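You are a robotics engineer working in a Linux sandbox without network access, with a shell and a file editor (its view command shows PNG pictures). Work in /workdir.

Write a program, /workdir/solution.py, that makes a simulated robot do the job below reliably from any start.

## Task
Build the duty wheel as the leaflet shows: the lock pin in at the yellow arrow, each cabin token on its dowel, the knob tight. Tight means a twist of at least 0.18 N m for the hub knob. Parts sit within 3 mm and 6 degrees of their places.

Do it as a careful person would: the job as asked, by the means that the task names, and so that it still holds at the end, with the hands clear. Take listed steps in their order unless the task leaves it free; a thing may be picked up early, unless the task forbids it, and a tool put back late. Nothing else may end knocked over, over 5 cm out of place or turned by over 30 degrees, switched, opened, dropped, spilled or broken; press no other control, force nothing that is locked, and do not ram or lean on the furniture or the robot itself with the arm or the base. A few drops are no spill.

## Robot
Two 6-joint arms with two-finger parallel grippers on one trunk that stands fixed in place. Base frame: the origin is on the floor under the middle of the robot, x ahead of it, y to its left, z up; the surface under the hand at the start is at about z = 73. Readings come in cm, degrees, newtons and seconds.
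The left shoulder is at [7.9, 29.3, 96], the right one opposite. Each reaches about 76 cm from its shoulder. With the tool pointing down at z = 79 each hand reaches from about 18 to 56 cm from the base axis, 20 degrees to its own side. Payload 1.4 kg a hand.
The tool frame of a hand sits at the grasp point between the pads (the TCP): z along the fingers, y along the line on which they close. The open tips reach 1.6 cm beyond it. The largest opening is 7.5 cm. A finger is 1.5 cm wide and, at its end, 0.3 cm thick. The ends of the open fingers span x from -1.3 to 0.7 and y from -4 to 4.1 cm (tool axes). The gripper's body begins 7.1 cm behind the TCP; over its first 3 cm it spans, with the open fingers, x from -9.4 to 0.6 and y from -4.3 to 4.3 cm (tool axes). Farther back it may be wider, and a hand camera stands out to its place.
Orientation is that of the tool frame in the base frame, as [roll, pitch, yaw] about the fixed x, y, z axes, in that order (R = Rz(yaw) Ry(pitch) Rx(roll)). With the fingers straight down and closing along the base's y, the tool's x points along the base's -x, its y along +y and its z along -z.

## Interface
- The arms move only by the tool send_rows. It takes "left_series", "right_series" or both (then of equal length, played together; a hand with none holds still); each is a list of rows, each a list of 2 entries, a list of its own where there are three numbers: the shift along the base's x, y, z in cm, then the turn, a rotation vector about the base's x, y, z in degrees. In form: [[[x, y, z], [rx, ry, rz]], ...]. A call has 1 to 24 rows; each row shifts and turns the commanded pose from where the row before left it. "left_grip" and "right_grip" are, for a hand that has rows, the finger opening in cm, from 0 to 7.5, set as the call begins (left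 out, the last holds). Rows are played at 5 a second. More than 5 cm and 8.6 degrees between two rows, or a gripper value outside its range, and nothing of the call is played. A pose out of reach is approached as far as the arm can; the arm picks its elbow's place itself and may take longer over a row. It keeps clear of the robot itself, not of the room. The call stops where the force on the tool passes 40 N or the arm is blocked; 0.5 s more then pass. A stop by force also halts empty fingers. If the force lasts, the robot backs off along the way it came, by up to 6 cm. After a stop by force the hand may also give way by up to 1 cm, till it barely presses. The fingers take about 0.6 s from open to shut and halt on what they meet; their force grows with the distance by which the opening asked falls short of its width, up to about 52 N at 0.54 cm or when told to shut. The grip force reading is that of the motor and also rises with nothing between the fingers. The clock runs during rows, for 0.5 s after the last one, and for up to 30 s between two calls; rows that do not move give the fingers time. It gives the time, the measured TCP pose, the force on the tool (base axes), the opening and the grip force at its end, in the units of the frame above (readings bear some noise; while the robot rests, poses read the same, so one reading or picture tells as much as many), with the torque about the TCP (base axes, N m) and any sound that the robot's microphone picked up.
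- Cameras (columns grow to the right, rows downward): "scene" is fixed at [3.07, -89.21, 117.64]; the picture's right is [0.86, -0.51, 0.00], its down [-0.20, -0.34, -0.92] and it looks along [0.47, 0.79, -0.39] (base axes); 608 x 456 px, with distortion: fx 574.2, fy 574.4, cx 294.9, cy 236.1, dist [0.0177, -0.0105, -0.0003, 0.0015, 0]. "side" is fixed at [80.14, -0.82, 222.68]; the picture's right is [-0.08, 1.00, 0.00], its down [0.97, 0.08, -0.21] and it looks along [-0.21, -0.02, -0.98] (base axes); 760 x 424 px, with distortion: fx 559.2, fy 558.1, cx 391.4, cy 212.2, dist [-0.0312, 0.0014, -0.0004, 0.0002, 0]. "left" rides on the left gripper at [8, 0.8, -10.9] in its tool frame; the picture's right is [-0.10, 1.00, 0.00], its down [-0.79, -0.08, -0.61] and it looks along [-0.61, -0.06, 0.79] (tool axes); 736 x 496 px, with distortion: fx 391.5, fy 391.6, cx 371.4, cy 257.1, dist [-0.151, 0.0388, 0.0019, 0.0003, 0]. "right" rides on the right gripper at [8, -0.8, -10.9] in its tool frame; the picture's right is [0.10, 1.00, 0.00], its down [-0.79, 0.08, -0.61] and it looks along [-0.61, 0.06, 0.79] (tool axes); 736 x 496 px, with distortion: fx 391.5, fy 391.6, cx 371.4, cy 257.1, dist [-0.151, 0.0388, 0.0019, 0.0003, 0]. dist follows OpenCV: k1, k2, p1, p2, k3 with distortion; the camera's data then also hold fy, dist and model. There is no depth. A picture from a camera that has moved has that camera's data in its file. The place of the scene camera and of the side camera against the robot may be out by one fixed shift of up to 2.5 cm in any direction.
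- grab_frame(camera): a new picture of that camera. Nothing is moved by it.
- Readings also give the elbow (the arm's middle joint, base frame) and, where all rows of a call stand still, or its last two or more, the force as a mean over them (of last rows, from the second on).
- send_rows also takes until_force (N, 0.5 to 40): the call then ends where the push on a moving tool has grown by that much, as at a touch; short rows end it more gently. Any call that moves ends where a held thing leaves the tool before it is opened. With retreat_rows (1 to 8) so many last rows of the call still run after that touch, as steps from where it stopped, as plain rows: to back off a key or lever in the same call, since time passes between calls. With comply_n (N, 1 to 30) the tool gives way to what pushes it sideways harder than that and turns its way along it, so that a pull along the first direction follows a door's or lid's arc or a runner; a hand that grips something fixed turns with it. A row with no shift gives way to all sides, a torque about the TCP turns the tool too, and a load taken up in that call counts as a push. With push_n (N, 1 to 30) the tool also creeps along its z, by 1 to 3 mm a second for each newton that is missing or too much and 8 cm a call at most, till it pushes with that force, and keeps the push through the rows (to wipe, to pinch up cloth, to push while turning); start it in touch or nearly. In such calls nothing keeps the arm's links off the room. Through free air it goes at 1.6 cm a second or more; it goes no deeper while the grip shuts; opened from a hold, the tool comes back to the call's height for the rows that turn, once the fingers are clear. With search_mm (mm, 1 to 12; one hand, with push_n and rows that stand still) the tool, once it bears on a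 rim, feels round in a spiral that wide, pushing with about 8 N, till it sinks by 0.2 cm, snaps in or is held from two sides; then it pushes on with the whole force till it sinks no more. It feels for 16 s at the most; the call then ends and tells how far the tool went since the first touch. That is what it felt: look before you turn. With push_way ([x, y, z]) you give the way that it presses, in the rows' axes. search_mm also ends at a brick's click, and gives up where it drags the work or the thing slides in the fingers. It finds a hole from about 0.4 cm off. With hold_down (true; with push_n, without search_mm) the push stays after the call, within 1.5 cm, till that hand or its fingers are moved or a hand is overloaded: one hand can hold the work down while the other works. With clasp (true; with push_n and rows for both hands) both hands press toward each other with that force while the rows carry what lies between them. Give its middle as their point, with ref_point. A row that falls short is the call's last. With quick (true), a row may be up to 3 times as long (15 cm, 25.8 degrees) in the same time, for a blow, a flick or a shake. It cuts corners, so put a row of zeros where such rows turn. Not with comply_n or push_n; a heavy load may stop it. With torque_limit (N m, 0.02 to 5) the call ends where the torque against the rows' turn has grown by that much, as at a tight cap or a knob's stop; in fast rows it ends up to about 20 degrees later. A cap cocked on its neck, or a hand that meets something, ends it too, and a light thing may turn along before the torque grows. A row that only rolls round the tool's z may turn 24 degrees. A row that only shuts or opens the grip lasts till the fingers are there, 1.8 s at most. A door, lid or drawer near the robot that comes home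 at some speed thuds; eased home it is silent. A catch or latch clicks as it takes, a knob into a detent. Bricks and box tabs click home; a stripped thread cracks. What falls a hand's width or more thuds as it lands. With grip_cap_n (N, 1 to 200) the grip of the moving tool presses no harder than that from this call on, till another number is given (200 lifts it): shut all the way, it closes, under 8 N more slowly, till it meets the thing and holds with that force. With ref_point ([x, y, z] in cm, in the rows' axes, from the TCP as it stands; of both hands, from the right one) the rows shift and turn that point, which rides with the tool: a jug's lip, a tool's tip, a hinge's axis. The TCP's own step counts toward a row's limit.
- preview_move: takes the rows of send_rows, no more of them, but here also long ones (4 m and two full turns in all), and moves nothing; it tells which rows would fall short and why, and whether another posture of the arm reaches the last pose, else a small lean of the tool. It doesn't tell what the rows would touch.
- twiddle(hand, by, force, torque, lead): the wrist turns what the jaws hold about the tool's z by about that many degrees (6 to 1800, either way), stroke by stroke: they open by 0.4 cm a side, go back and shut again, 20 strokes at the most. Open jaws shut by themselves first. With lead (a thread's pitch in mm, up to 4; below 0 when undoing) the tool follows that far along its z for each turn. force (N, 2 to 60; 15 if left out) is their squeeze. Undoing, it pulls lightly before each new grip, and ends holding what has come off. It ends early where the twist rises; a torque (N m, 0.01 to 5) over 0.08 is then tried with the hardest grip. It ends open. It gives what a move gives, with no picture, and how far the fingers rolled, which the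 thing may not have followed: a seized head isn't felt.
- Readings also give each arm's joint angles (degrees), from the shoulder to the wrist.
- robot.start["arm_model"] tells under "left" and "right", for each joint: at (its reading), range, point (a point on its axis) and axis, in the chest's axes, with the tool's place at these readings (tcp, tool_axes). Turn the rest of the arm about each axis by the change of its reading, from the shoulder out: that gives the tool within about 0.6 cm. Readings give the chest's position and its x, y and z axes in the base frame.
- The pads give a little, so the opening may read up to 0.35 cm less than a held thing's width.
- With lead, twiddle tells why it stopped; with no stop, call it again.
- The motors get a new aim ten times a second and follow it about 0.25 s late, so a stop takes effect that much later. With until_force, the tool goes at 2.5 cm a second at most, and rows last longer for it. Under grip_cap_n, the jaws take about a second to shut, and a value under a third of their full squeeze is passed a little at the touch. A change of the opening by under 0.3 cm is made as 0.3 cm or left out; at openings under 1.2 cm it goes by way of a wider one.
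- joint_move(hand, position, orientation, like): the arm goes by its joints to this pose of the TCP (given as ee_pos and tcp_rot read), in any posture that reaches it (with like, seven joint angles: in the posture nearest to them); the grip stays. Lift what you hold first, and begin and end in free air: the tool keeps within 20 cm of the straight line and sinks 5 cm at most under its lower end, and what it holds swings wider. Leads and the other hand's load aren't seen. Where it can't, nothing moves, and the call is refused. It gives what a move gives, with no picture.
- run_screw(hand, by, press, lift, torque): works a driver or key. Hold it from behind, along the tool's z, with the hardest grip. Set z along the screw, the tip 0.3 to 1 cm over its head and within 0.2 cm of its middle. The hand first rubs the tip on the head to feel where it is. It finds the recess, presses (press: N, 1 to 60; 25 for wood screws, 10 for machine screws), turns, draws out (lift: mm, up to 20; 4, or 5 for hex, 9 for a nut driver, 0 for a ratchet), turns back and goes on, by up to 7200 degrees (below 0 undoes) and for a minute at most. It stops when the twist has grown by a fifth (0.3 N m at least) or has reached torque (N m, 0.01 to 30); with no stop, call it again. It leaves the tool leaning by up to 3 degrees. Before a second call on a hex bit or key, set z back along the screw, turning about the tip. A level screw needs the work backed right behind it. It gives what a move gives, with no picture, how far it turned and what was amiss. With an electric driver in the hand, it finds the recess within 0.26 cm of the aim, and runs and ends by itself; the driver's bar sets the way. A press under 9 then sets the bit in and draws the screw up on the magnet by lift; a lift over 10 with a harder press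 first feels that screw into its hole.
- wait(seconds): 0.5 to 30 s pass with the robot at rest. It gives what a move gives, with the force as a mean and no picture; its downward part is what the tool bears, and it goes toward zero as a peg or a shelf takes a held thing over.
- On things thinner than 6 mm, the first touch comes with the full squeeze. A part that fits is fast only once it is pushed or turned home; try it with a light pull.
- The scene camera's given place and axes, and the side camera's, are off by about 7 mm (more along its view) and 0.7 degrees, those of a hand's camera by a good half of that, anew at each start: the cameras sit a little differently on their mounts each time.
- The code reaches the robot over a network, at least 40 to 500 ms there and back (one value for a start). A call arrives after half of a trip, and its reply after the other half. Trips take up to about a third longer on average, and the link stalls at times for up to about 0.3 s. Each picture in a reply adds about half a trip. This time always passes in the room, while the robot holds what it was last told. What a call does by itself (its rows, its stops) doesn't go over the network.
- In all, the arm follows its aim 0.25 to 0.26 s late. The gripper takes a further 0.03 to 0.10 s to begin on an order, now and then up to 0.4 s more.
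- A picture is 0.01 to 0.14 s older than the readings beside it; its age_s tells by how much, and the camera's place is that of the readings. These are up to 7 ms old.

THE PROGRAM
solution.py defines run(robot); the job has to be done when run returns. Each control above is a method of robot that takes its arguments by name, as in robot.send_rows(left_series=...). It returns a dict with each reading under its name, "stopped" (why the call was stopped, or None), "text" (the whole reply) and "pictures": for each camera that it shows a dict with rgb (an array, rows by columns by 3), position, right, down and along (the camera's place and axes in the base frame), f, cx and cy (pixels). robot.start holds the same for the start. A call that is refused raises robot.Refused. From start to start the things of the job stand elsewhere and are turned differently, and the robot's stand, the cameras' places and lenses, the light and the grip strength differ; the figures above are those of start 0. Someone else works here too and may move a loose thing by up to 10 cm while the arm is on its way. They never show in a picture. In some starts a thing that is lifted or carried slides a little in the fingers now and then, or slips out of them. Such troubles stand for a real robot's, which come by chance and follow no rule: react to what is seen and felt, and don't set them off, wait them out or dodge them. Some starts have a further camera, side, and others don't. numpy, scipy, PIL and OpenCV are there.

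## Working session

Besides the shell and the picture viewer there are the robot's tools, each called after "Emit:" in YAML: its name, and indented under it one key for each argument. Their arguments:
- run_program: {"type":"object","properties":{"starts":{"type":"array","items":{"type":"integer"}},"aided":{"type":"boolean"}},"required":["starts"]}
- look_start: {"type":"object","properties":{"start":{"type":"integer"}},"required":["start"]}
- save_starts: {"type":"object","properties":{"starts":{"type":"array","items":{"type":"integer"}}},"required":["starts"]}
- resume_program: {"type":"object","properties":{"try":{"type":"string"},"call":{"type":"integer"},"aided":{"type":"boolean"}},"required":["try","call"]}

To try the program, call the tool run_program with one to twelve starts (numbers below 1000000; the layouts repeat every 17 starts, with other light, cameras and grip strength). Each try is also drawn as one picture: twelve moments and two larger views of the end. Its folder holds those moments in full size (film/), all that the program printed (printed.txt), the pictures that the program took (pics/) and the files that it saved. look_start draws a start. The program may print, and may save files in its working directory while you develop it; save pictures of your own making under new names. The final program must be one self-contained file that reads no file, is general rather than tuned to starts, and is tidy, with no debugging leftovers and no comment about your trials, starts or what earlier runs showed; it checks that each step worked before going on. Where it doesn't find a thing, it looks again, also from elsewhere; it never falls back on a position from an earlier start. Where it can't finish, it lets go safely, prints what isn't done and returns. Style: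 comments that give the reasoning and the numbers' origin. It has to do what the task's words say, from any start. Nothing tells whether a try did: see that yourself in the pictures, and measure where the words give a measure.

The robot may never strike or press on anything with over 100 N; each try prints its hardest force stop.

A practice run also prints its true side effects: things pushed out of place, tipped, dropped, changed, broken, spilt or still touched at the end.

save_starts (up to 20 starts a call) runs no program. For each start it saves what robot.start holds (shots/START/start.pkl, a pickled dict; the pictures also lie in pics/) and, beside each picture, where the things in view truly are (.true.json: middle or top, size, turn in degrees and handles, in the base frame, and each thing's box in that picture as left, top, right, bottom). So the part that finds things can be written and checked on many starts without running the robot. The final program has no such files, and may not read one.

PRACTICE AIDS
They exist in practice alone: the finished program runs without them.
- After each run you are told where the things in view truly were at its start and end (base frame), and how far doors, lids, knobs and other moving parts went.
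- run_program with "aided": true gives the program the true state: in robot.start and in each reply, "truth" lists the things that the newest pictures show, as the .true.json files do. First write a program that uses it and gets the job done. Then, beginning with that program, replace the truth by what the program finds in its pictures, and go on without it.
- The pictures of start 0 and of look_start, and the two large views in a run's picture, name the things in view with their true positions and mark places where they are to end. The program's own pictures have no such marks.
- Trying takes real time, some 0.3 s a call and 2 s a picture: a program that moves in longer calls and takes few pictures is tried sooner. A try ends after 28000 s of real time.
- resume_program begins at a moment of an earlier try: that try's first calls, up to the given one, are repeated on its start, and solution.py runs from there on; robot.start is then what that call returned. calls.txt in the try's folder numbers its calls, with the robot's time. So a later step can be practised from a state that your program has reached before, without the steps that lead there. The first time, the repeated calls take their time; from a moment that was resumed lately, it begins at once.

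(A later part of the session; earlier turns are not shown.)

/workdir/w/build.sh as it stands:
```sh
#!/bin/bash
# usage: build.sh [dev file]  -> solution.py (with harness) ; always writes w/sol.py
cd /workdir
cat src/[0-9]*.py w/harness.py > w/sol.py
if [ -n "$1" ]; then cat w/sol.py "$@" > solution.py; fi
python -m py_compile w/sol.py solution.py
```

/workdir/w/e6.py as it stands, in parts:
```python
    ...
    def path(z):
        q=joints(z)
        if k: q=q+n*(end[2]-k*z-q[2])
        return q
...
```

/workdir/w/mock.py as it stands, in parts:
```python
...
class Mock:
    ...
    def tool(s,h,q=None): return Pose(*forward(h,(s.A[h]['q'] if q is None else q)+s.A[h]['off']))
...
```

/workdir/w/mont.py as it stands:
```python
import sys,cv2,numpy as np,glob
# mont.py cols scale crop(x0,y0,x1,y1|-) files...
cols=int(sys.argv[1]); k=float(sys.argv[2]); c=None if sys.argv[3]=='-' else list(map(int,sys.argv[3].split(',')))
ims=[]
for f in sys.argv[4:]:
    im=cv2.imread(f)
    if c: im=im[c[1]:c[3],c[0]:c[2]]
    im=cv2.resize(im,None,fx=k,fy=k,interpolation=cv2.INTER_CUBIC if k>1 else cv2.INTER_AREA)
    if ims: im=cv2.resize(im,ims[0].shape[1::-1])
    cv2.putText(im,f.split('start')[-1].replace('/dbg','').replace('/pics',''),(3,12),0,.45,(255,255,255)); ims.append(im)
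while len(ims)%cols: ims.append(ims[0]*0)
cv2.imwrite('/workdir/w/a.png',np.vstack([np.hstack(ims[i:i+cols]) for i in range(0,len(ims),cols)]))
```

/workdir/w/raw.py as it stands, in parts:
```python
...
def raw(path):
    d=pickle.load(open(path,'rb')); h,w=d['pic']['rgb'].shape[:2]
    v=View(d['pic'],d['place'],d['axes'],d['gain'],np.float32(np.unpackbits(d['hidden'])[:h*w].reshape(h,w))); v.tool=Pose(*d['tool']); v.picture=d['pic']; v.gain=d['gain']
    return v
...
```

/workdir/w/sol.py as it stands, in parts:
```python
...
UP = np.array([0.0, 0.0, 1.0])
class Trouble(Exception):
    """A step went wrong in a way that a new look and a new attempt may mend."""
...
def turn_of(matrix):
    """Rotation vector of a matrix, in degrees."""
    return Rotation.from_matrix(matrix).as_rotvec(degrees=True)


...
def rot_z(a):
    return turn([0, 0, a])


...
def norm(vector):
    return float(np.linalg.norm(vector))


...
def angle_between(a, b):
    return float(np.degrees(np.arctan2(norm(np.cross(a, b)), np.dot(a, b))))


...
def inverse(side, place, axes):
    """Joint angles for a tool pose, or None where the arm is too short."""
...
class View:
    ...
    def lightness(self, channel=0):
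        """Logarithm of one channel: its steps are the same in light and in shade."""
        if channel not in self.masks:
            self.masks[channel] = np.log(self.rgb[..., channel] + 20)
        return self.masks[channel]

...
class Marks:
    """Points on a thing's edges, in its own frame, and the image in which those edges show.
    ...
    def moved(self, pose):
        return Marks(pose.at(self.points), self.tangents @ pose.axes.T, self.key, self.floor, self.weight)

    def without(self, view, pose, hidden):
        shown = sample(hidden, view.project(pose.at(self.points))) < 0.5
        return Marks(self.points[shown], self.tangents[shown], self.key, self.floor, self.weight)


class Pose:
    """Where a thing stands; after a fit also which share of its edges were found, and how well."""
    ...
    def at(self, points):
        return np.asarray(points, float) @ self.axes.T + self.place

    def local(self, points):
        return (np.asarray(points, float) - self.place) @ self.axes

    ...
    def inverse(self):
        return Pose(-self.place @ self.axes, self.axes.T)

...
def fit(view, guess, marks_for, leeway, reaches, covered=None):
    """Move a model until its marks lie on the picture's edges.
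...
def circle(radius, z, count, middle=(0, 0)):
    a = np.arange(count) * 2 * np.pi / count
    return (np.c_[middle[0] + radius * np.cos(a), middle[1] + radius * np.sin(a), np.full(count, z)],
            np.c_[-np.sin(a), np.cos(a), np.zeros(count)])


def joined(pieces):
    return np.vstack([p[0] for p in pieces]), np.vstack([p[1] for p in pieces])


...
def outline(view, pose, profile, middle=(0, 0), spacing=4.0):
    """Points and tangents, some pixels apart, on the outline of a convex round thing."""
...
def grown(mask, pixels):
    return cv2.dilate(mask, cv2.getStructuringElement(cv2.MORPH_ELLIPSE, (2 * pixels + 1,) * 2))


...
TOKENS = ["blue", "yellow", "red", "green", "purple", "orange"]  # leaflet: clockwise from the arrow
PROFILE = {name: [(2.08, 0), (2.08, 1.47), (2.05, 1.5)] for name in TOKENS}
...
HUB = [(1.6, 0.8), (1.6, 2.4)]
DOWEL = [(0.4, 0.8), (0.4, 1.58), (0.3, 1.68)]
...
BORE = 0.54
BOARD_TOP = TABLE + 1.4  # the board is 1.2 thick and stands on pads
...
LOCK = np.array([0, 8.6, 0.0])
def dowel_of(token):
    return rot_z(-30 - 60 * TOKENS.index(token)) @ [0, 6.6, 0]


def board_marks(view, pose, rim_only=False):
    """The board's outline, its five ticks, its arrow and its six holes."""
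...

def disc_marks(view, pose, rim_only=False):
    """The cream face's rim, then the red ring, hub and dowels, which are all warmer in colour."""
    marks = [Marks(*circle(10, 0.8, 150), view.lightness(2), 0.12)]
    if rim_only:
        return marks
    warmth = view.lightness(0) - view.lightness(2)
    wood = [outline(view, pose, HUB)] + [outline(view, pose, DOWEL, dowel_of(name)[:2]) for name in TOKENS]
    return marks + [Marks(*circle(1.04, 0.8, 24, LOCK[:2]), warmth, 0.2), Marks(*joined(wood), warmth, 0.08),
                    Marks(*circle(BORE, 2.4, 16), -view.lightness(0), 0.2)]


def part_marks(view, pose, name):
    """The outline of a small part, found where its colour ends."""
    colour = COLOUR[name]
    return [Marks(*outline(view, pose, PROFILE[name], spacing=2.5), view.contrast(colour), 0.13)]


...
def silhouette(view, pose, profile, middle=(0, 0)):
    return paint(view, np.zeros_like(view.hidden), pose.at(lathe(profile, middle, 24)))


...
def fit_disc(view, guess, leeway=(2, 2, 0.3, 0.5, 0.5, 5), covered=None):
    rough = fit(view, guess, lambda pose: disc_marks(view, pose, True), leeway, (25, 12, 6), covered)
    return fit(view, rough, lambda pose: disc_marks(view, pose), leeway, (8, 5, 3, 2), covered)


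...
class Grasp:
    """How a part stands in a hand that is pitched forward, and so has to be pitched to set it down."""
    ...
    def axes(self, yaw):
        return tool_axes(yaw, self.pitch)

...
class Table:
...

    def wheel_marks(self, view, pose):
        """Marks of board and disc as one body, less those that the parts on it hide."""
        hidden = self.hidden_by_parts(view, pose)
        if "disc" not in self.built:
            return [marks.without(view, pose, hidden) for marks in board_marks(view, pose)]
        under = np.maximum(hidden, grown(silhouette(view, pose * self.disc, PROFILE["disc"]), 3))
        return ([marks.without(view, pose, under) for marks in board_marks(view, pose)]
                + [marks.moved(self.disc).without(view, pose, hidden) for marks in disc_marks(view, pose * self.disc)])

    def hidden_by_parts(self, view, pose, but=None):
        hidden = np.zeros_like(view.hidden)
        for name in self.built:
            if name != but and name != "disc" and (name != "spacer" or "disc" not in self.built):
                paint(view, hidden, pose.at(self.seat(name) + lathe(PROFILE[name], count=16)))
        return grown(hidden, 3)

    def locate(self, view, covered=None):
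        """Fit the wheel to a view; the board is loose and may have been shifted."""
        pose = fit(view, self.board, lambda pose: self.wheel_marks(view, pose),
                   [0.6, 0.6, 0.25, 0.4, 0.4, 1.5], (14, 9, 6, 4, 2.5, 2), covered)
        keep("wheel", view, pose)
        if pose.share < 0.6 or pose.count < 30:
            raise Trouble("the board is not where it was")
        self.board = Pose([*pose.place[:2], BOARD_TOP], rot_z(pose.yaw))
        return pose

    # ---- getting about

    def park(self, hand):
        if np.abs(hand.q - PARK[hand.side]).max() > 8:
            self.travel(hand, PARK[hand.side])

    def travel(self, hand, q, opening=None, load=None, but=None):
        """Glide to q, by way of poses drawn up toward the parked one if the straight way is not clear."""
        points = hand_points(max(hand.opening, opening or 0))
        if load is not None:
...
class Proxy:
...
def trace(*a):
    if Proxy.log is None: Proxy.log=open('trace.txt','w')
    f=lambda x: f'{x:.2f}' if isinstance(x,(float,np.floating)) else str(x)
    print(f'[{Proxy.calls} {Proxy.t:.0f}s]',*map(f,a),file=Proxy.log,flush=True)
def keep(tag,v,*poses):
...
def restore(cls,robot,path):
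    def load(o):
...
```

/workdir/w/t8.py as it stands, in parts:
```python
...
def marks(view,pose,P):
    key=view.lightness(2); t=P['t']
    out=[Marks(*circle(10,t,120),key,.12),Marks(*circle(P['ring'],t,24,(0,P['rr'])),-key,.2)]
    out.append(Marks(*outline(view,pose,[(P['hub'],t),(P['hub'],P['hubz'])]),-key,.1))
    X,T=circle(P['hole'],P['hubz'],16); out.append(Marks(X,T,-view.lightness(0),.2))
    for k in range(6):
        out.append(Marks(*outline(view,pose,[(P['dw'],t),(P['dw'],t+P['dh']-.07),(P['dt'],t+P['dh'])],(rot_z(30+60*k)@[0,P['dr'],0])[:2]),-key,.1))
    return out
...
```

```bash
cd /workdir && cut -c1-200 runs/020_start7/trace.txt | grep -v '  held'
```

```text
[50 83s] calibration 16 [0.06 0.12 0.13 0.37 0.23 0.2 ] [47.24  4.68 74.4 ] -1.24
[50 83s] {'spacer': array([61.57, 29.43, 72.73]), 'disc': array([ 26.05, -30.77,  72.81]), 'pin': array([ 56.14, -18.14,  73.03]), 'blue': array([38.74, 38.57, 72.76]), 'yellow': array([47.23, 25.68, 
[50 83s] CHECKPOINT spacer
[50 83s] ===== spacer 1.62 left 25 -0.59 -31.55 None
[52 93s] far [61.47 29.35 72.86] 0.96
[54 96s] near [61.42 29.8  72.85] 0.94 miss [-0.13  0.46 -0.45]
[56 100s] near [61.44 29.81 72.86] 0.80 miss [ 0.17 -0.01  0.12]
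[57 102s] grip 4.72 43.60
[60 107s]   at [-0.21  0.07  7.82] lean 0.22 wheel [47.33  4.36 74.5 ] 0.51 0.98 158 F [2.8, -1.7, -0.5]
[62 110s]   at [-0.26 -0.18  5.74] lean 0.41 wheel [47.38  4.64 74.31] 0.28 0.97 175 F [-0.2, 0.1, 2.1]
[64 114s]   at [-0.03  0.05  3.93] lean 0.45 wheel [47.39  4.64 74.31] 0.27 0.96 180 F [-0.1, 1.3, 1.0]
[66 116s]   at [ 0.1  -0.01  3.87] lean 0.19 wheel [47.26  4.38 74.26] 0.28 0.96 173 F [-1.8, 1.3, 9.3]
[66 116s] ROCK
[68 120s]   at [-0.05  0.    2.59] lean 0.36 wheel [47.34  4.46 74.51] 0.49 0.96 192 F [1.5, -2.2, -1.2]
[70 123s]   at [ 0.06 -0.07 -0.02] lean 0.19 wheel [47.29  4.54 74.34] 0.45 0.81 154 F [-0.6, 0.7, 4.2]
[74 128s] done [0.03 0.01 0.06] 0.69 ray [ 0.54 -0.37 -0.75]
[74 128s] CHECKPOINT disc
[74 128s] ===== disc 1.68 right 20 67.80 39.79 None
[80 144s] far [ 26.37 -30.44  72.84] 0.98
[82 147s] TROUBLE the disc is not where it was
[86 155s] ===== disc 1.76 right 30 83.57 50.49 None
[91 166s] far [ 24.43 -21.65  72.92] 0.98
[93 170s] near [ 24.31 -21.48  72.8 ] 0.94 miss [ 0.3  -0.15  0.12]
[95 173s] near [ 24.31 -21.5   72.8 ] 0.92 miss [ 0.02 -0.13 -0.01]
[96 175s] grip 3.13 44.00
[99 181s]   at [-0.55 -0.23  6.73] lean 1.91 wheel [47.05  5.09 74.26] 0.26 1.00 230 F [-3.0, -3.1, -2.2]
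[101 184s]   at [-0.28 -0.22  4.93] lean 0.68 wheel [47.05  5.09 74.26] 0.26 1.00 230 F [-0.1, 0.0, -0.4]
[103 188s]   at [-0.15 -0.15  3.06] lean 0.21 wheel [47.05  5.09 74.26] 0.26 1.00 230 F [0.3, 0.0, 0.2]
[105 190s]   at [ 0.01 -0.12  1.96] lean 0.29 wheel [47.05  5.09 74.26] 0.26 1.00 230 F [-0.1, 0.5, -0.3]
[107 192s]   at [ 0.02 -0.14 -0.02] lean 0.10 wheel [47.05  5.09 74.26] 0.26 1.00 230 F [-0.1, 0.0, 2.3]
[111 197s] disc [ 0.03 -0.02  0.92] 3.31 0.14 0.92 272 1.00 151 [0.02 0.01 0.01 0.04 0.05 0.06]
[114 206s] disc [0.02 0.06 0.94] 3.29 0.28 0.92 264 0.99 198 [0.01 0.01 0.01 0.04 0.03 0.02]
[117 213s] turned -3.29 -3.21
[122 219s] disc [0.02 0.06 0.94] 0.47 0.26 0.93 275 1.00 205 [0.01 0.01 0.01 0.04 0.03 0.02]
[122 219s] CHECKPOINT pin
[122 219s] ===== pin 1.17 right 35 13.31 46.37 None
[125 227s] far [ 56.2  -18.21  72.75] 1.00
[127 230s] near [ 56.09 -18.07  72.69] 0.93 miss [-0.6   0.19 -0.68]
[129 234s] near [ 56.09 -18.08  72.67] 0.90 miss [-0.1  -0.08 -0.13]
[130 236s] grip 1.66 40.40
[133 241s]   at [-0.62  0.02  5.34] lean 0.43 wheel [47.14  4.97 74.38] 0.18 0.96 235 F [-3.9, -4.3, -0.3]
[135 245s]   at [ 0.11 -0.19  3.41] lean 0.92 wheel [47.03  5.15 74.33] 0.32 0.91 268 F [0.5, -0.7, 0.7]
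[137 249s]   at [ 0.03 -0.02  1.76] lean 0.25 wheel [47.    5.14 74.31] 0.28 0.88 296 F [1.3, 0.3, 0.5]
[139 251s] TROUBLE the board is not where it was
[139 251s] GIVE UP still holding
```

```bash
cd /workdir && cut -c1-190 runs/020_start4/trace.txt | grep -v '  held' | sed -n '3,200p'
```

```text
[50 82s] CHECKPOINT spacer
[50 82s] ===== spacer 2.21 left 40 -29.91 -41.61 None
[52 93s] far [62.62  9.25 72.71] 0.78
[54 97s] near [62.71  9.62 72.69] 0.70 miss [-0.3   0.53 -0.49]
[56 101s] near [62.72  9.59 72.68] 0.55 miss [0.13 0.08 0.02]
[57 103s] grip 4.88 43.20
[60 107s]   at [0.01 0.09 7.7 ] lean 0.41 wheel [ 52.8  -11.72  74.36] 0.25 0.98 175 F [-4.1, 3.7, -0.6]
[62 111s]   at [-0.35 -0.32  5.6 ] lean 0.12 wheel [ 53.03 -11.4   74.36] 0.15 0.94 164 F [0.5, -0.1, 1.1]
[64 115s]   at [0.02 0.16 4.08] lean 0.38 wheel [ 53.04 -11.45  74.35] 0.19 0.92 155 F [-0.1, -0.8, 1.6]
[66 117s]   at [0.   0.21 3.93] lean 1.26 wheel [ 52.88 -11.64  74.31] 0.13 0.93 154 F [-2.0, 1.0, 4.6]
[66 117s] ROCK
[68 120s]   at [ 0.12 -0.    1.96] lean 1.03 wheel [ 52.83 -11.68  74.64] 0.23 0.91 173 F [4.1, -4.0, -1.0]
[70 123s]   at [ 0.11 -0.15 -0.07] lean 1.39 wheel [ 52.82 -11.51  74.4 ] 0.21 0.94 207 F [1.1, -0.2, -0.1]
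[74 128s] done [-0.08  0.1   0.02] 0.83 ray [ 0.53 -0.58 -0.61]
[74 128s] CHECKPOINT disc
[74 128s] ===== disc 1.15 right 15 -69.71 61.37 None
[81 146s] far [ 34.65 -46.25  73.05] 0.99
[83 150s] near [ 34.8  -45.89  72.89] 0.96 miss [0.07 0.55 0.21]
[85 153s] near [ 34.8  -45.92  72.9 ] 0.93 miss [-0.07  0.11 -0.01]
[86 155s] grip 3.10 42.50
[89 162s]   at [-0.2   0.1   6.77] lean 0.74 wheel [ 52.64 -11.03  74.34] 0.50 0.98 236 F [-4.5, -2.4, -3.2]
[91 166s]   at [-0.28 -0.41  4.64] lean 0.49 wheel [ 52.64 -11.03  74.34] 0.50 0.98 236 F [0.4, 0.0, -0.3]
[93 169s]   at [-0.01  0.16  3.3 ] lean 0.23 wheel [ 52.64 -11.03  74.34] 0.50 0.98 236 F [1.2, -0.4, 1.7]
[95 171s]   at [ 0.14 -0.26  2.19] lean 0.16 wheel [ 52.64 -11.03  74.34] 0.50 0.98 236 F [0.6, -0.7, -0.4]
[97 174s]   at [ 0.02  0.01 -0.  ] lean 0.18 wheel [ 52.64 -11.03  74.34] 0.50 0.98 236 F [0.3, -1.0, 4.8]
[101 178s] disc [-0.04 -0.01  0.94] -23.25 0.04 0.96 269 0.99 152 [0.01 0.01 0.01 0.04 0.06 0.04]
[103 182s] disc [-0.08 -0.05  0.95] -23.34 0.11 0.97 252 0.98 151 [0.01 0.01 0.01 0.06 0.05 0.04]
[106 190s] turned 23.34 22.93
[111 196s] disc [0.02 0.01 0.95] -0.54 0.09 0.94 240 1.00 118 [0.01 0.02 0.01 0.08 0.06 0.05]
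[111 196s] CHECKPOINT pin
[111 196s] ===== pin 1.42 right 40 -0.94 18.14 None
[113 200s] far [ 69.14 -31.25  73.1 ] 1.00
[115 203s] near [ 68.98 -30.97  72.94] 1.00 miss [-0.2   0.34 -0.37]
[117 207s] near [ 68.96 -30.97  72.95] 1.00 miss [-0.21 -0.15 -0.19]
[118 209s] grip 1.65 39.60
[121 214s]   at [-0.16 -0.16  5.08] lean 0.74 wheel [ 53.05 -11.27  74.62] 0.24 0.97 191 F [4.4, 2.1, -0.1]
[123 217s]   at [0.06 0.1  3.41] lean 0.29 wheel [ 52.92 -11.21  74.39] 0.22 0.93 219 F [1.1, 0.1, 1.3]
[125 221s]   at [0.06 0.08 1.58] lean 1.78 wheel [ 52.88 -11.23  74.39] 0.27 0.87 247 F [0.3, 0.6, 1.1]
[127 224s]   at [ 0.37  0.27 -0.36] lean 1.38 wheel [ 52.81 -11.3   74.41] 1.02 0.65 182 F [-0.5, -0.3, 2.6]
[131 228s] done [-0.37 -0.09  0.19] 0.83 ray [ 0.62  0.27 -0.73]
[131 228s] disc [ 0.05 -0.09  0.95] -0.88 0.08 0.99 68 0.99 83 [0.03 0.04 0.03 0.12 0.1  0.19]
[131 228s] CHECKPOINT blue
[131 228s] ===== blue 1.11 right 20 75.06 16.07 None
[133 233s] far [25.13 11.83 73.53] 1.00
[135 236s] near [25.   11.82 73.39] 1.00 miss [-0.01  0.26  0.11]
[137 240s] near [25.   11.79 73.39] 1.00 miss [-0.19 -0.06 -0.04]
[138 242s] grip 4.08 43.40
[141 248s]   at [ 0.07 -0.16  4.07] lean 0.58 wheel [ 52.83 -11.53  74.32] 0.25 0.91 276 F [-5.0, -1.8, -0.4]
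[143 251s]   at [ 0.08 -0.27  1.8 ] lean 0.85 wheel [ 52.69 -11.26  74.35] 0.24 0.89 276 F [0.3, -0.7, 1.6]
[145 255s]   at [0.06 0.1  0.05] lean 0.59 wheel [ 52.66 -11.28  74.33] 0.14 0.77 268 F [0.5, -0.1, 1.5]
[149 260s] done [ 0.08  0.13 -0.03] 1.00 ray [ 0.54  0.21 -0.82]
[149 260s] CHECKPOINT yellow
[149 260s] ===== yellow 1.31 right 30 42.35 14.40 None
[151 263s] moved red [41.47 33.47 72.48] [42.32 33.47 73.76]
[151 263s] far [49.17  9.63 73.38] 0.99
[153 267s] near [48.93  9.72 73.2 ] 0.99 miss [-0.3   0.04 -0.28]
[155 270s] near [48.9   9.76 73.23] 0.99 miss [-0.01  0.05  0.01]
[156 272s] grip 4.08 42.90
[159 278s]   at [-0.68 -0.05  3.79] lean 3.07 wheel [ 52.87 -11.51  74.34] 0.11 0.79 268 F [-2.9, -0.4, 0.4]
[161 282s]   at [ 0.32 -0.27  1.16] lean 4.12 wheel [ 52.73 -11.23  74.29] 0.14 0.76 245 F [0.0, 0.2, 1.4]
[163 286s]   at [ 0.03  0.03 -0.04] lean 0.74 wheel [ 52.77 -11.25  74.33] 0.74 0.76 247 F [0.1, -1.6, 2.8]
[167 290s] done [ 0.21  0.04 -0.12] 1.00 ray [ 0.64  0.22 -0.74]
[167 290s] CHECKPOINT red
[167 290s] ===== red 1.51 left 35 5.45 -47.27 None
[170 297s] TROUBLE the red is not where it was
[173 301s] ===== red 1.80 left 44 5.22 -47.27 None
[175 304s] far [41.71 33.49 72.66] 1.00
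[177 308s] near [41.6  33.37 72.63] 1.00 miss [ 0.38 -0.25  0.4 ]
[179 311s] near [41.6  33.38 72.63] 1.00 miss [ 0.53 -0.04  0.22]
[181 314s] near [41.57 33.39 72.64] 1.00 miss [ 0.13 -0.12  0.13]
[183 318s] near [41.56 33.37 72.66] 1.00 miss [0.13 0.2  0.1 ]
[184 320s] grip 4.08 43.80
[187 328s]   at [-0.04  0.3   4.  ] lean 0.93 wheel [ 52.82 -11.57  74.51] 0.12 0.89 259 F [-2.8, 2.8, 0.8]
[189 331s]   at [ 0.12 -0.4   2.51] lean 0.93 wheel [ 52.9  -11.42  74.49] 0.11 0.81 220 F [0.0, -1.1, 2.0]
[191 335s]   at [ 0.08 -0.23  0.  ] lean 0.08 wheel [ 52.89 -11.52  74.47] 0.18 0.63 166 F [0.2, -1.4, 0.7]
[195 340s] done [ 0.12 -0.27 -0.06] 1.00 ray [ 0.49 -0.65 -0.58]
[195 340s] CHECKPOINT green
[195 340s] ===== green 0.53 right 8 51.25 27.75 None
[198 350s] far [33.25  4.71 73.24] 1.00
[200 353s] near [33.06  4.86 73.17] 1.00 miss [ 0.01  0.36 -0.02]
[202 357s] near [33.05  4.87 73.18] 0.99 miss [0.03 0.01 0.12]
[203 358s] grip 4.08 44.10
[206 363s]   at [ 0.13 -0.53  3.49] lean 0.89 wheel [ 52.72 -11.31  74.35] 0.46 0.93 268 F [-4.5, -2.1, 0.0]
[208 366s]   at [ 0.08 -0.15  1.6 ] lean 0.41 wheel [ 52.65 -11.12  74.34] 0.47 0.90 259 F [0.4, 1.1, 1.3]
[210 370s]   at [-0.05 -0.03 -0.05] lean 0.37 wheel [ 52.64 -11.1   74.33] 0.45 0.95 241 F [-0.1, 0.3, 2.7]
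[214 375s] done [-0.07 -0.03  0.  ] 1.00 ray [ 0.39  0.27 -0.88]
[214 375s] CHECKPOINT purple
[214 375s] ===== purple 1.33 left 30 -2.85 -36.49 None
[217 382s] far [62.44 27.17 72.55] 1.00
[219 386s] TROUBLE the purple is not where it was
[223 392s] ===== purple 1.66 left 40 1.40 -36.49 None
[225 395s] far [57.04 31.38 72.67] 1.00
[227 398s] near [56.91 31.38 72.63] 1.00 miss [0.03 0.15 0.12]
[229 402s] near [56.9  31.41 72.61] 1.00 miss [0.08 0.08 0.15]
[230 404s] grip 4.10 43.90
[233 409s]   at [0.06 0.23 3.84] lean 0.87 wheel [ 52.73 -11.61  74.29] 0.17 0.82 206 F [-4.0, 2.4, 0.1]
[235 413s]   at [-0.2  -0.47  1.69] lean 0.19 wheel [ 52.94 -11.33  74.28] 0.19 0.80 173 F [-0.1, 0.2, 1.5]
[237 417s] TROUBLE the board is not where it was
[237 417s] GIVE UP still holding
```

```bash
cd /workdir && ls runs/020_start7/dbg | grep jpg | tr '\n' ' '; python w/mont.py 2 1 - runs/020_start7/dbg/0135.jpg runs/020_start7/dbg/0137.jpg runs/020_start7/dbg/0139.jpg runs/020_start4/dbg/0127.jpg
```

```text
0052.jpg 0054.jpg 0056.jpg 0060.jpg 0062.jpg 0064.jpg 0066.jpg 0068.jpg 0070.jpg 0074.jpg 0078.jpg 0080.jpg 0082.jpg 0086.jpg 0089.jpg 0091.jpg 0093.jpg 0095.jpg 0099.jpg 0101.jpg 0103.jpg 0105.jpg 0107.jpg 0111.jpg 0114.jpg 0122.jpg 0125.jpg 0127.jpg 0129.jpg 0133.jpg 0135.jpg 0137.jpg 0139.jpg 
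```

View /workdir/w/a.png

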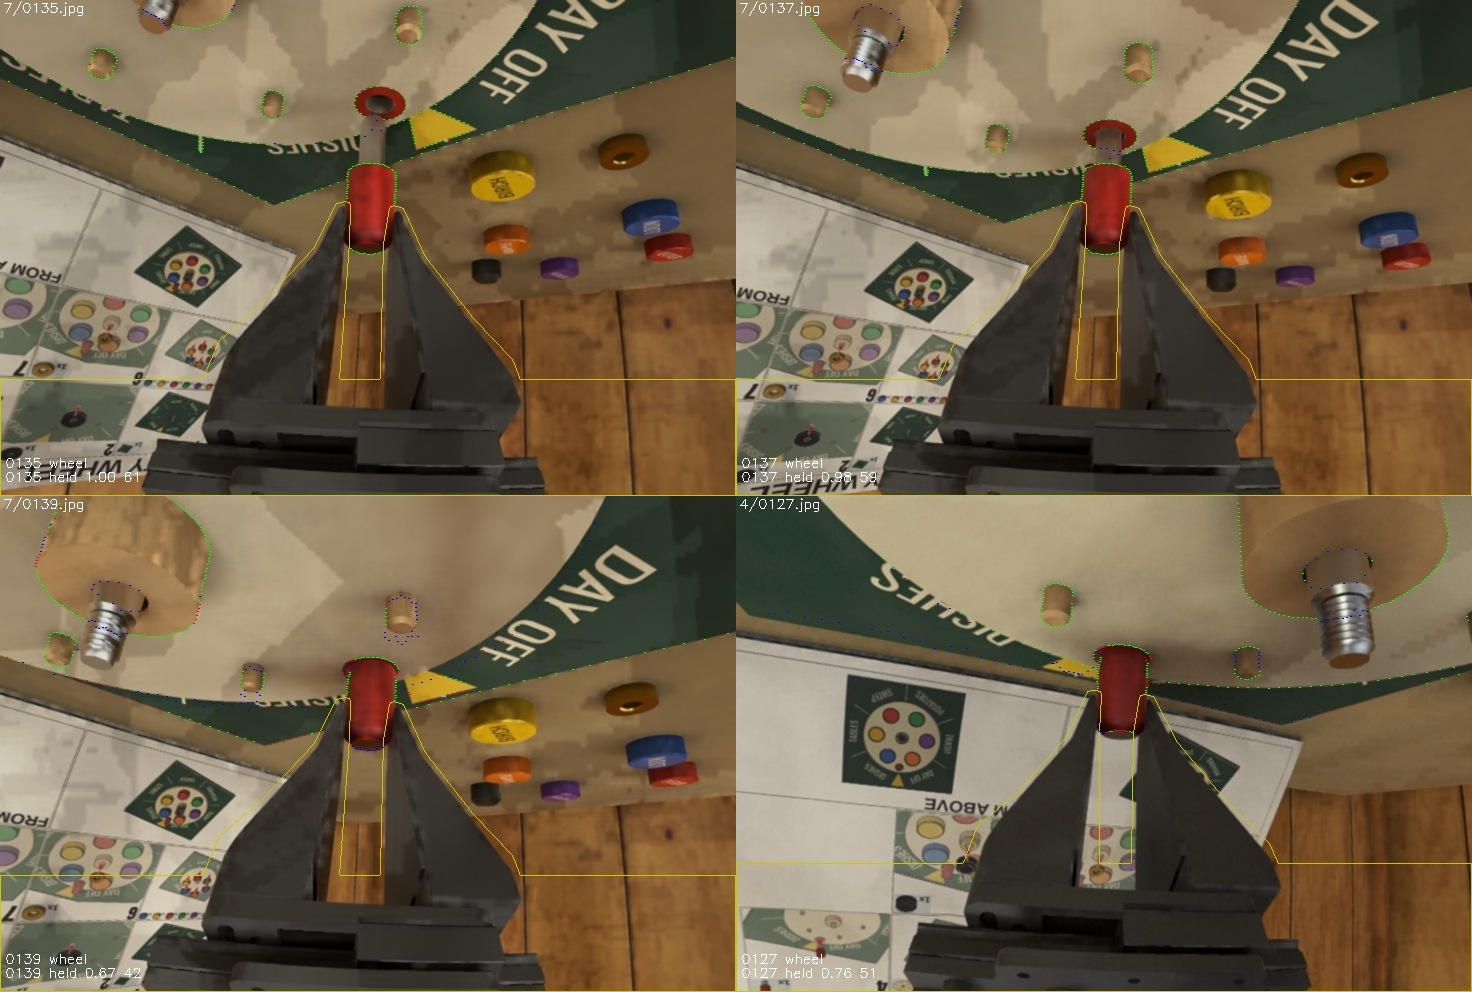

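```bash
cd /workdir && python w/mont.py 2 1 - runs/020_start4/dbg/0191.jpg runs/020_start4/dbg/0233.jpg runs/020_start4/dbg/0235.jpg runs/020_start4/dbg/0237.jpg; grep '  held' runs/020_start4/trace.txt | cut -c1-100 | tail -22
```

```text
[93 169s]   held [ 0.06 -0.02 -0.02] up [ 0.67 -0.43] 0.97 306
[95 171s]   held [ 0.06 -0.02 -0.02] up [ 0.67 -0.43] 0.98 309
[97 174s]   held [ 0.06 -0.02 -0.02] up [ 0.66 -0.48] 0.91 286
[121 214s]   held [ 0.24 -0.07  0.04] up [ 0.73 -1.01] 0.88 57
[123 217s]   held [ 0.22 -0.06  0.07] up [ 0.61 -1.2 ] 0.83 54
[125 221s]   held [0.24 0.04 0.14] up [-0.41  0.1 ] 0.83 53
[127 224s]   held [0.36 0.08 0.39] up [-0.68  2.97] 0.76 51
[141 248s]   held [ 0.18  0.01 -0.07] up [-0.47 -0.19] 0.93 100
[143 251s]   held [ 0.17  0.01 -0.04] up [-0.29 -0.49] 0.98 105
[145 255s]   held [ 0.17  0.02 -0.04] up [-0.65 -0.16] 0.99 106
[159 278s]   held [ 0.08 -0.04 -0.49] up [-0.11 -4.34] 0.71 72
[161 282s]   held [-0.    0.02 -0.04] up [-0.62 -0.56] 0.97 98
[163 286s]   held [-0.    0.01 -0.04] up [-0.72 -0.49] 0.96 96
[187 328s]   held [-0.19  0.01  0.01] up [-0.78  0.15] 0.98 92
[189 331s]   held [-0.19  0.01  0.01] up [-0.75  0.05] 0.99 93
[191 335s]   held [-0.2  -0.    0.04] up [-0.61  0.33] 0.85 80
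[206 363s]   held [-0.08  0.02 -0.12] up [-1.04 -0.12] 0.98 98
[208 366s]   held [-0.07  0.01 -0.13] up [-0.81 -0.09] 1.00 101
[210 370s]   held [-0.08  0.01 -0.13] up [-0.74 -0.  ] 1.00 101
[233 409s]   held [-0.16 -0.01 -0.09] up [-0.39  0.71] 0.88 84
[235 413s]   held [-0.17 -0.02 -0.07] up [-0.31  0.67] 0.67 63
[237 417s]   held [-0.18 -0.   -0.05] up [-0.48  0.47] 0.67 64
```

View /workdir/w/a.png

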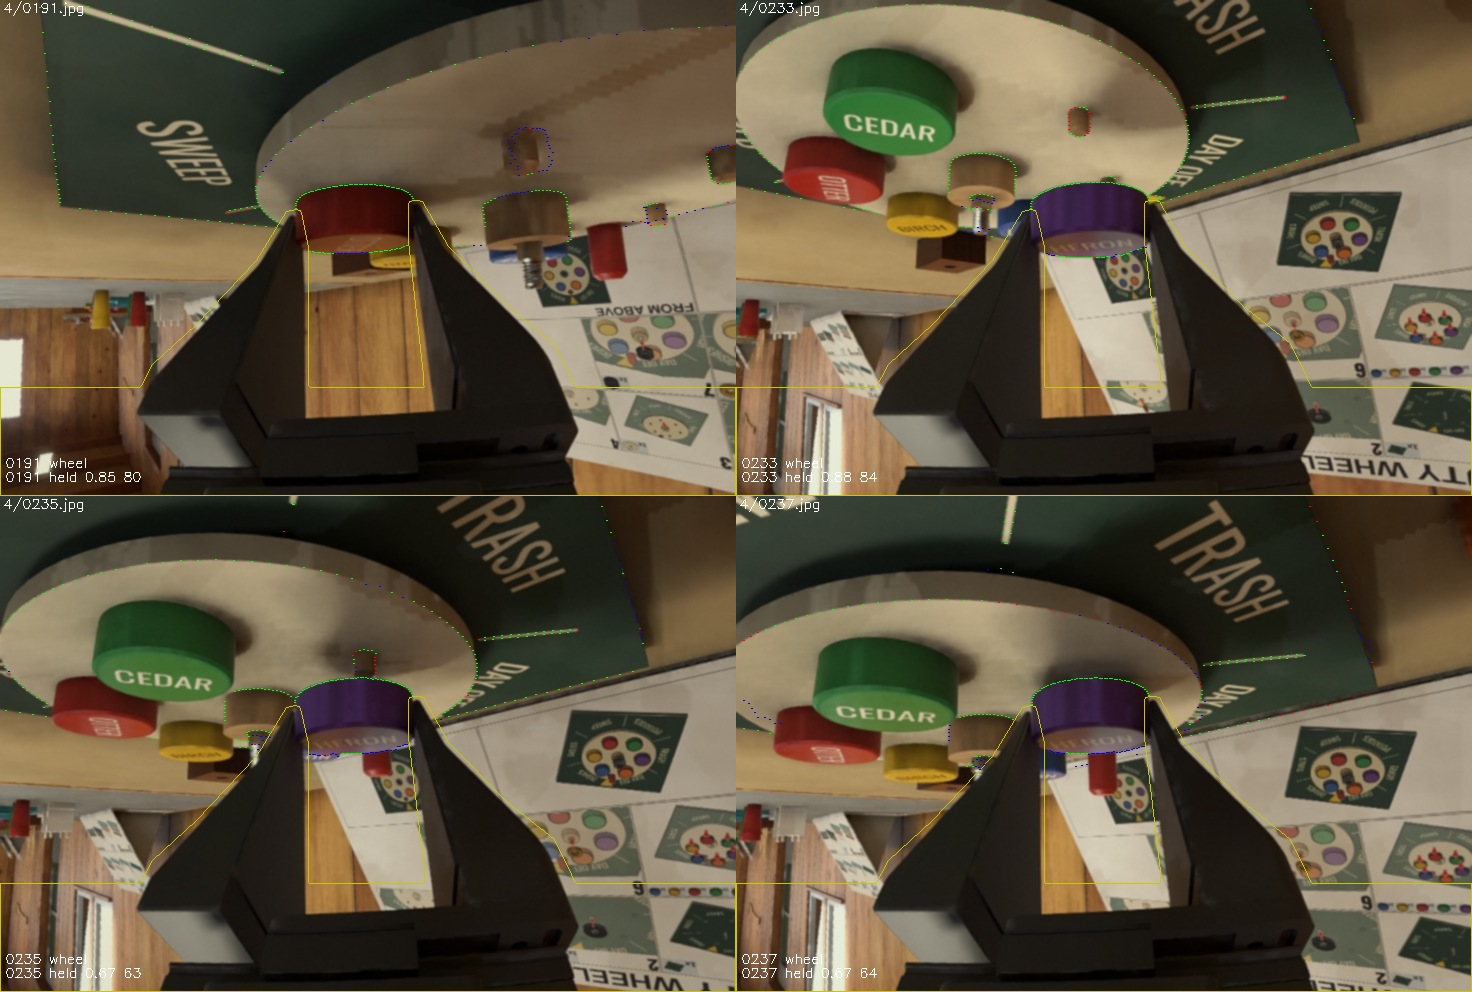

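```bash
cd /workdir && python w/mont.py 3 1.3 180,80,560,330 runs/020_start4/dbg/0159.jpg runs/020_start4/dbg/0161.jpg runs/020_start4/dbg/0121.jpg runs/020_start4/dbg/0125.jpg runs/020_start4/dbg/0131.jpg runs/020_start4/dbg/0195.jpg; cat w/raw.py
```

```text
import sys,pickle; sys.path.insert(0,'/workdir/w')
from sol import *
def raw(path):
    d=pickle.load(open(path,'rb')); h,w=d['pic']['rgb'].shape[:2]
    v=View(d['pic'],d['place'],d['axes'],d['gain'],np.float32(np.unpackbits(d['hidden'])[:h*w].reshape(h,w))); v.tool=Pose(*d['tool']); v.picture=d['pic']; v.gain=d['gain']
    return v
def crop(v,centre,half,scale,sets=(),gamma=.7):
    c=np.int32(v.project(centre)); x0,y0=max(c[0]-half,0),max(c[1]-half,0)
    im=np.uint8(255*((v.picture['rgb']*v.gain).clip(0,255)/255)**gamma)[y0:y0+2*half,x0:x0+2*half,::-1]
    im=cv2.copyMakeBorder(im,0,2*half-im.shape[0],0,2*half-im.shape[1],cv2.BORDER_CONSTANT)
    im=cv2.resize(im,None,fx=scale,fy=scale,interpolation=cv2.INTER_CUBIC)
    for pts,col in zip(sets,[(0,255,0),(0,0,255),(255,0,255),(255,255,0)]*5):
        for p in (v.project(pts)-[x0,y0]+.5)*scale-.5: cv2.circle(im,(int(round(p[0])),int(round(p[1]))),1,col,-1)
    return im
```

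View /workdir/w/a.png

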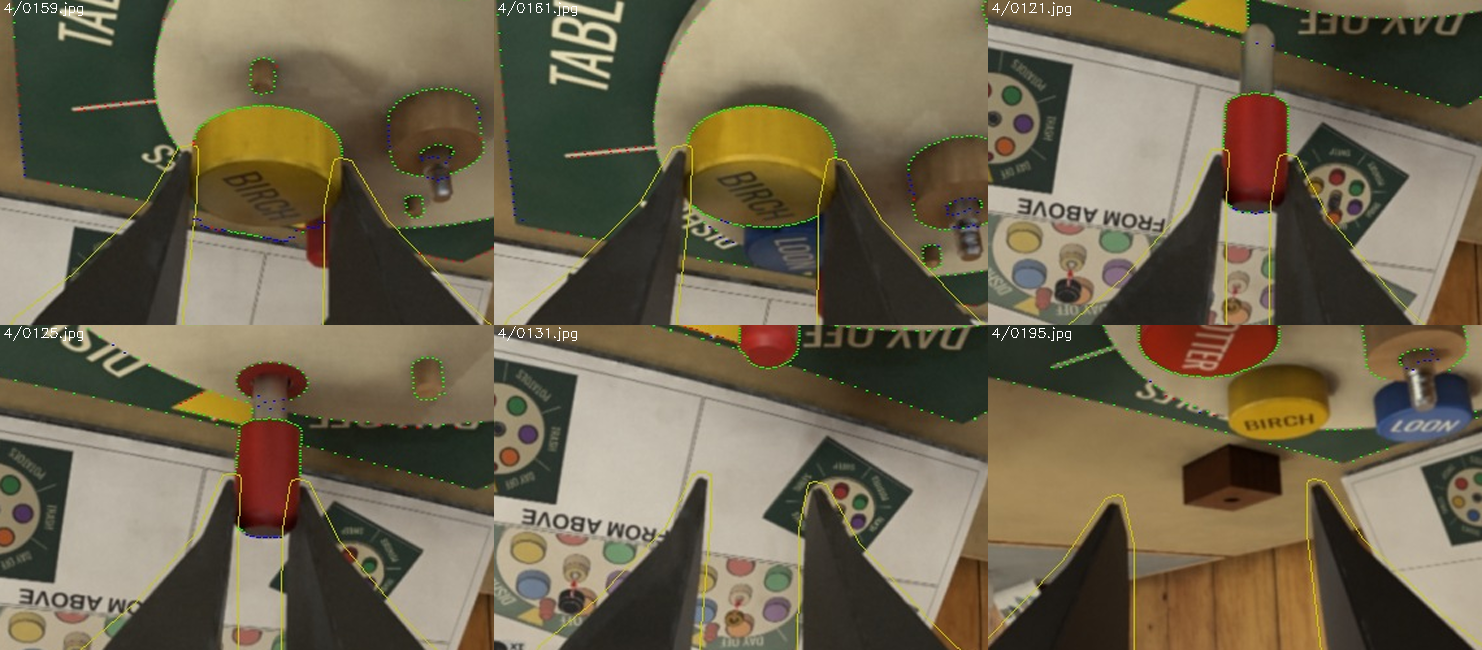

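```bash
cd /workdir && python - <<'EOF'
import re
p='src/70_job.py'; s=open(p).read()
a=s.index('    def wheel_marks(self'); b=s.index('    # ---- getting about')
s=s[:a]+'''    def wheel_marks(self, view, pose):
        """Marks of the board and marks of the disc with its tokens, each less those that nearer things hide."""
        hidden, upper = np.zeros_like(view.hidden), []
        parts = {name: PROFILE[name] for name in self.built}
        if "disc" in parts:
            del parts["spacer"]
            parts["disc"] = HUB + [(0.4, 4.15)]  # with the stud
        for name in sorted(parts, key=lambda name: norm(pose.at(self.seat(name)) - view.place)):
            seat = Pose(self.seat(name))
            if name in TOKENS:
                upper += [marks.moved(seat).without(view, pose, hidden) for marks in part_marks(view, pose * seat, name)]
            if name == "disc":
                upper += [marks.moved(self.disc).without(view, pose, hidden) for marks in hub_marks(view, pose * self.disc)]
            hidden = np.maximum(hidden, grown(silhouette(view, pose * seat, parts[name]), 3))
        if "disc" in parts:
            upper += [marks.moved(self.disc).without(view, pose, hidden) for marks in face_marks(view, pose * self.disc)]
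            hidden = np.maximum(hidden, grown(silhouette(view, pose * self.disc, PROFILE["disc"]), 3))
        return [marks.without(view, pose, hidden) for marks in board_marks(view, pose)], upper

    def locate(self, view, covered=None):
        """Fit the wheel to a view.  In the pose returned, seat() gives the true places of pegs and holes."""
        pose = board = fit(view, self.board, lambda pose: sum(self.wheel_marks(view, pose), []),
                           [0.6, 0.6, 0.25, 0.4, 0.4, 1.5], (14, 9, 6, 4, 2.5, 2), covered)
        if "disc" in self.built:  # it has a degree of play on the pin, and tips by some more under a touch
            pose = fit(view, board, lambda pose: self.wheel_marks(view, pose)[1],
                       [0.12] * 3 + [1.5] * 3, (12, 8, 5, 3, 2), covered)
        keep("wheel", view, pose)
        if pose.share < 0.5 or pose.count < 30:
            raise Trouble("the board is not where it was")
        if board.share > 0.7:
            self.board = Pose([*board.place[:2], BOARD_TOP], rot_z(board.yaw))
        pose.board = board
        return pose

'''+s[b:]
open(p,'w').write(s)
p='src/30_things.py'; s=open(p).read()
a=s.index('def disc_marks('); b=s.index('def part_marks(')
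s=s[:a]+'''def rim_marks(view):
    """The edge of the disc's cream face."""
    return [Marks(*circle(10, 0.8, 150), view.lightness(2), 0.12)]


def face_marks(view, pose):
    """The rim, then the red ring and the dowels, which are warmer in colour than the face."""
    warmth = view.lightness(0) - view.lightness(2)
    dowels = joined([outline(view, pose, DOWEL, dowel_of(name)[:2]) for name in TOKENS])
    return rim_marks(view) + [Marks(*circle(1.04, 0.8, 24, LOCK[:2]), warmth, 0.2), Marks(*dowels, warmth, 0.08)]


def hub_marks(view, pose):
    return [Marks(*outline(view, pose, HUB), view.lightness(0) - view.lightness(2), 0.08)]


def disc_marks(view, pose):
    return face_marks(view, pose) + hub_marks(view, pose) + [Marks(*circle(BORE, 2.4, 16), -view.lightness(0), 0.2)]


'''+s[b:]
s=s.replace('lambda pose: disc_marks(view, pose, True), leeway','lambda _: rim_marks(view), leeway').replace('lambda pose: disc_marks(view, pose, True),\n','lambda _: rim_marks(view),\n')
open(p,'w').write(s)
EOF
grep -n "hidden_by_parts\|disc_marks" src/*.py; w/build.sh
cat > w/t19.py <<'EOF'
import sys,glob,re,os; sys.path.insert(0,'/workdir/w')
from raw import *
import sol
run=sys.argv[1]; states=sorted((pickle.load(open(p,'rb'))[0],p) for p in glob.glob(run+'/state_*.pkl'))
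for ln in open(run+'/trace.txt'):
    m=re.match(r'\[(\d+) .*  at (\[.*?\])',ln)
    if not m: continue
    n=int(m.group(1)); st=[p for c,p in states if c<n][-1]; name=st.split('state_')[1][:-4]
    if name in('spacer','disc'): continue
    job=restore(Job,None,st); v=raw(f'{run}/dbg/{n:04d}.pkl')
    # crude cover: the held part by its colour between the fingers
    g=Grasp(None,name,round(float(angle_between(v.tool.axes[:,2],-UP)))); part=Pose(v.tool.at(g.foot))
    part=fit(v,part,lambda p:part_marks(v,p,name),[.2]*3+[1.5]*3,(14,9,6,4,2.5,2))
    t=time.time()
    try: w=job.locate(v,grown(silhouette(v,part,PROFILE[name]),4))
    except Trouble as e: print(n,name,e); continue
    d=w.board.inverse()*w
    print(n,name,m.group(2),(w.local(part.place)-job.seat(name))@w.axes.T,'rigid %.2f %d disc %.2f %d'%(w.board.share,w.board.count,w.share,w.count),d.place,turn_of(d.axes),'%.2fs'%(time.time()-t))
EOF
python w/t19.py runs/020_start4;python w/t19.py runs/020_start7
```

```text
src/30_things.py:70:def disc_marks(view, pose):
src/30_things.py:166:    return fit(view, rough, lambda pose: disc_marks(view, pose), leeway, (8, 5, 3, 2), covered)
src/80_work.py:239:        covered = self.hidden_by_parts(view, self.board)
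121 pin [-0.16 -0.16  5.08] [-0.12 -0.13  5.05] rigid 0.97 191 disc 0.97 97 [-0.   -0.01 -0.03] [ 0.4   0.01 -0.09] 0.12s
123 pin [0.06 0.1  3.41] [0.1  0.14 3.38] rigid 0.93 219 disc 0.91 126 [-0.01 -0.01 -0.01] [ 0.29 -0.09 -0.2 ] 0.12s
125 pin [0.06 0.08 1.58] [0.09 0.09 1.58] rigid 0.88 247 disc 0.87 176 [-0.  0. -0.] [ 0.04 -0.   -0.04] 0.12s
127 pin [ 0.37  0.27 -0.36] [ 0.37  0.2  -0.35] rigid 0.67 177 disc 0.85 173 [-0.  0. -0.] [-0.01 -0.02 -0.02] 0.13s
141 blue [ 0.07 -0.16  4.07] [ 0.09 -0.14  4.06] rigid 0.93 268 disc 0.91 181 [ 0.01 -0.01  0.01] [-0.02  0.06 -0.09] 0.13s
143 blue [ 0.08 -0.27  1.8 ] [ 0.09 -0.25  1.79] rigid 0.91 269 disc 0.91 193 [ 0.01 -0.01  0.01] [-0.02  0.03 -0.08] 0.13s
145 blue [0.06 0.1  0.05] [ 0.   -0.02  0.04] rigid 0.78 262 disc 0.89 218 [-0. -0.  0.] [0.03 0.05 1.21] 0.13s
159 yellow [-0.68 -0.05  3.79] [-0.69 -0.05  3.78] rigid 0.80 258 disc 0.92 219 [-0.    0.01  0.01] [0.15 0.01 0.04] 0.16s
161 yellow [ 0.32 -0.27  1.16] [ 0.33 -0.27  1.14] rigid 0.79 266 disc 0.91 234 [-0.  0.  0.] [0.09 0.   0.02] 0.15s
163 yellow [ 0.03  0.03 -0.04] [0.03 0.02 0.01] rigid 0.76 259 disc 0.86 223 [-0.01 -0.   -0.03] [-0.25  0.19 -0.01] 0.16s
187 red [-0.04  0.3   4.  ] [-0.06  0.31  4.  ] rigid 0.89 377 disc 0.94 335 [ 0. -0.  0.] [-0.03 -0.06 -0.  ] 0.18s
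189 red [ 0.12 -0.4   2.51] [ 0.11 -0.39  2.5 ] rigid 0.80 304 disc 0.86 278 [0. 0. 0.] [-0.01 -0.08  0.  ] 0.17s
191 red [ 0.08 -0.23  0.  ] [-0.04 -0.01 -0.39] rigid 0.59 199 disc 0.74 193 [-0.02 -0.02  0.01] [-0.03  0.08  2.2 ] 0.17s
206 green [ 0.13 -0.53  3.49] [ 0.3  -0.27  3.55] rigid 0.79 541 disc 0.98 537 [ 0.  0. -0.] [ 0.02 -0.01  0.01] 0.20s
208 green [ 0.08 -0.15  1.6 ] [0.24 0.1  1.65] rigid 0.82 569 disc 0.98 565 [-0.  0. -0.] [ 0.03 -0.01  0.01] 0.20s
210 green [-0.05 -0.03 -0.05] [0.01 0.07 0.04] rigid 0.85 576 disc 0.98 570 [ 0.    0.   -0.01] [ 0.06 -0.06  0.03] 0.18s
233 purple [0.06 0.23 3.84] [0.14 0.22 3.85] rigid 0.89 528 disc 0.95 485 [-0.  0.  0.] [ 0.03 -0.03  0.07] 0.19s
235 purple [-0.2  -0.47  1.69] [-0.14 -0.46  1.71] rigid 0.86 469 disc 0.91 430 [0. 0. 0.] [ 0.03 -0.02  0.05] 0.21s
133 pin [-0.62  0.02  5.34] [-0.6   0.03  5.32] rigid 0.96 235 disc 0.95 132 [ 0.    0.   -0.01] [ 0.22 -0.1   0.02] 0.13s
135 pin [ 0.11 -0.19  3.41] [ 0.11 -0.19  3.4 ] rigid 0.91 268 disc 0.89 177 [ 0.    0.   -0.01] [ 0.16 -0.07  0.05] 0.12s
137 pin [ 0.03 -0.02  1.76] [ 0.02 -0.04  1.75] rigid 0.90 290 disc 0.87 207 [ 0.  0. -0.] [ 0.12 -0.04  0.04] 0.12s
```

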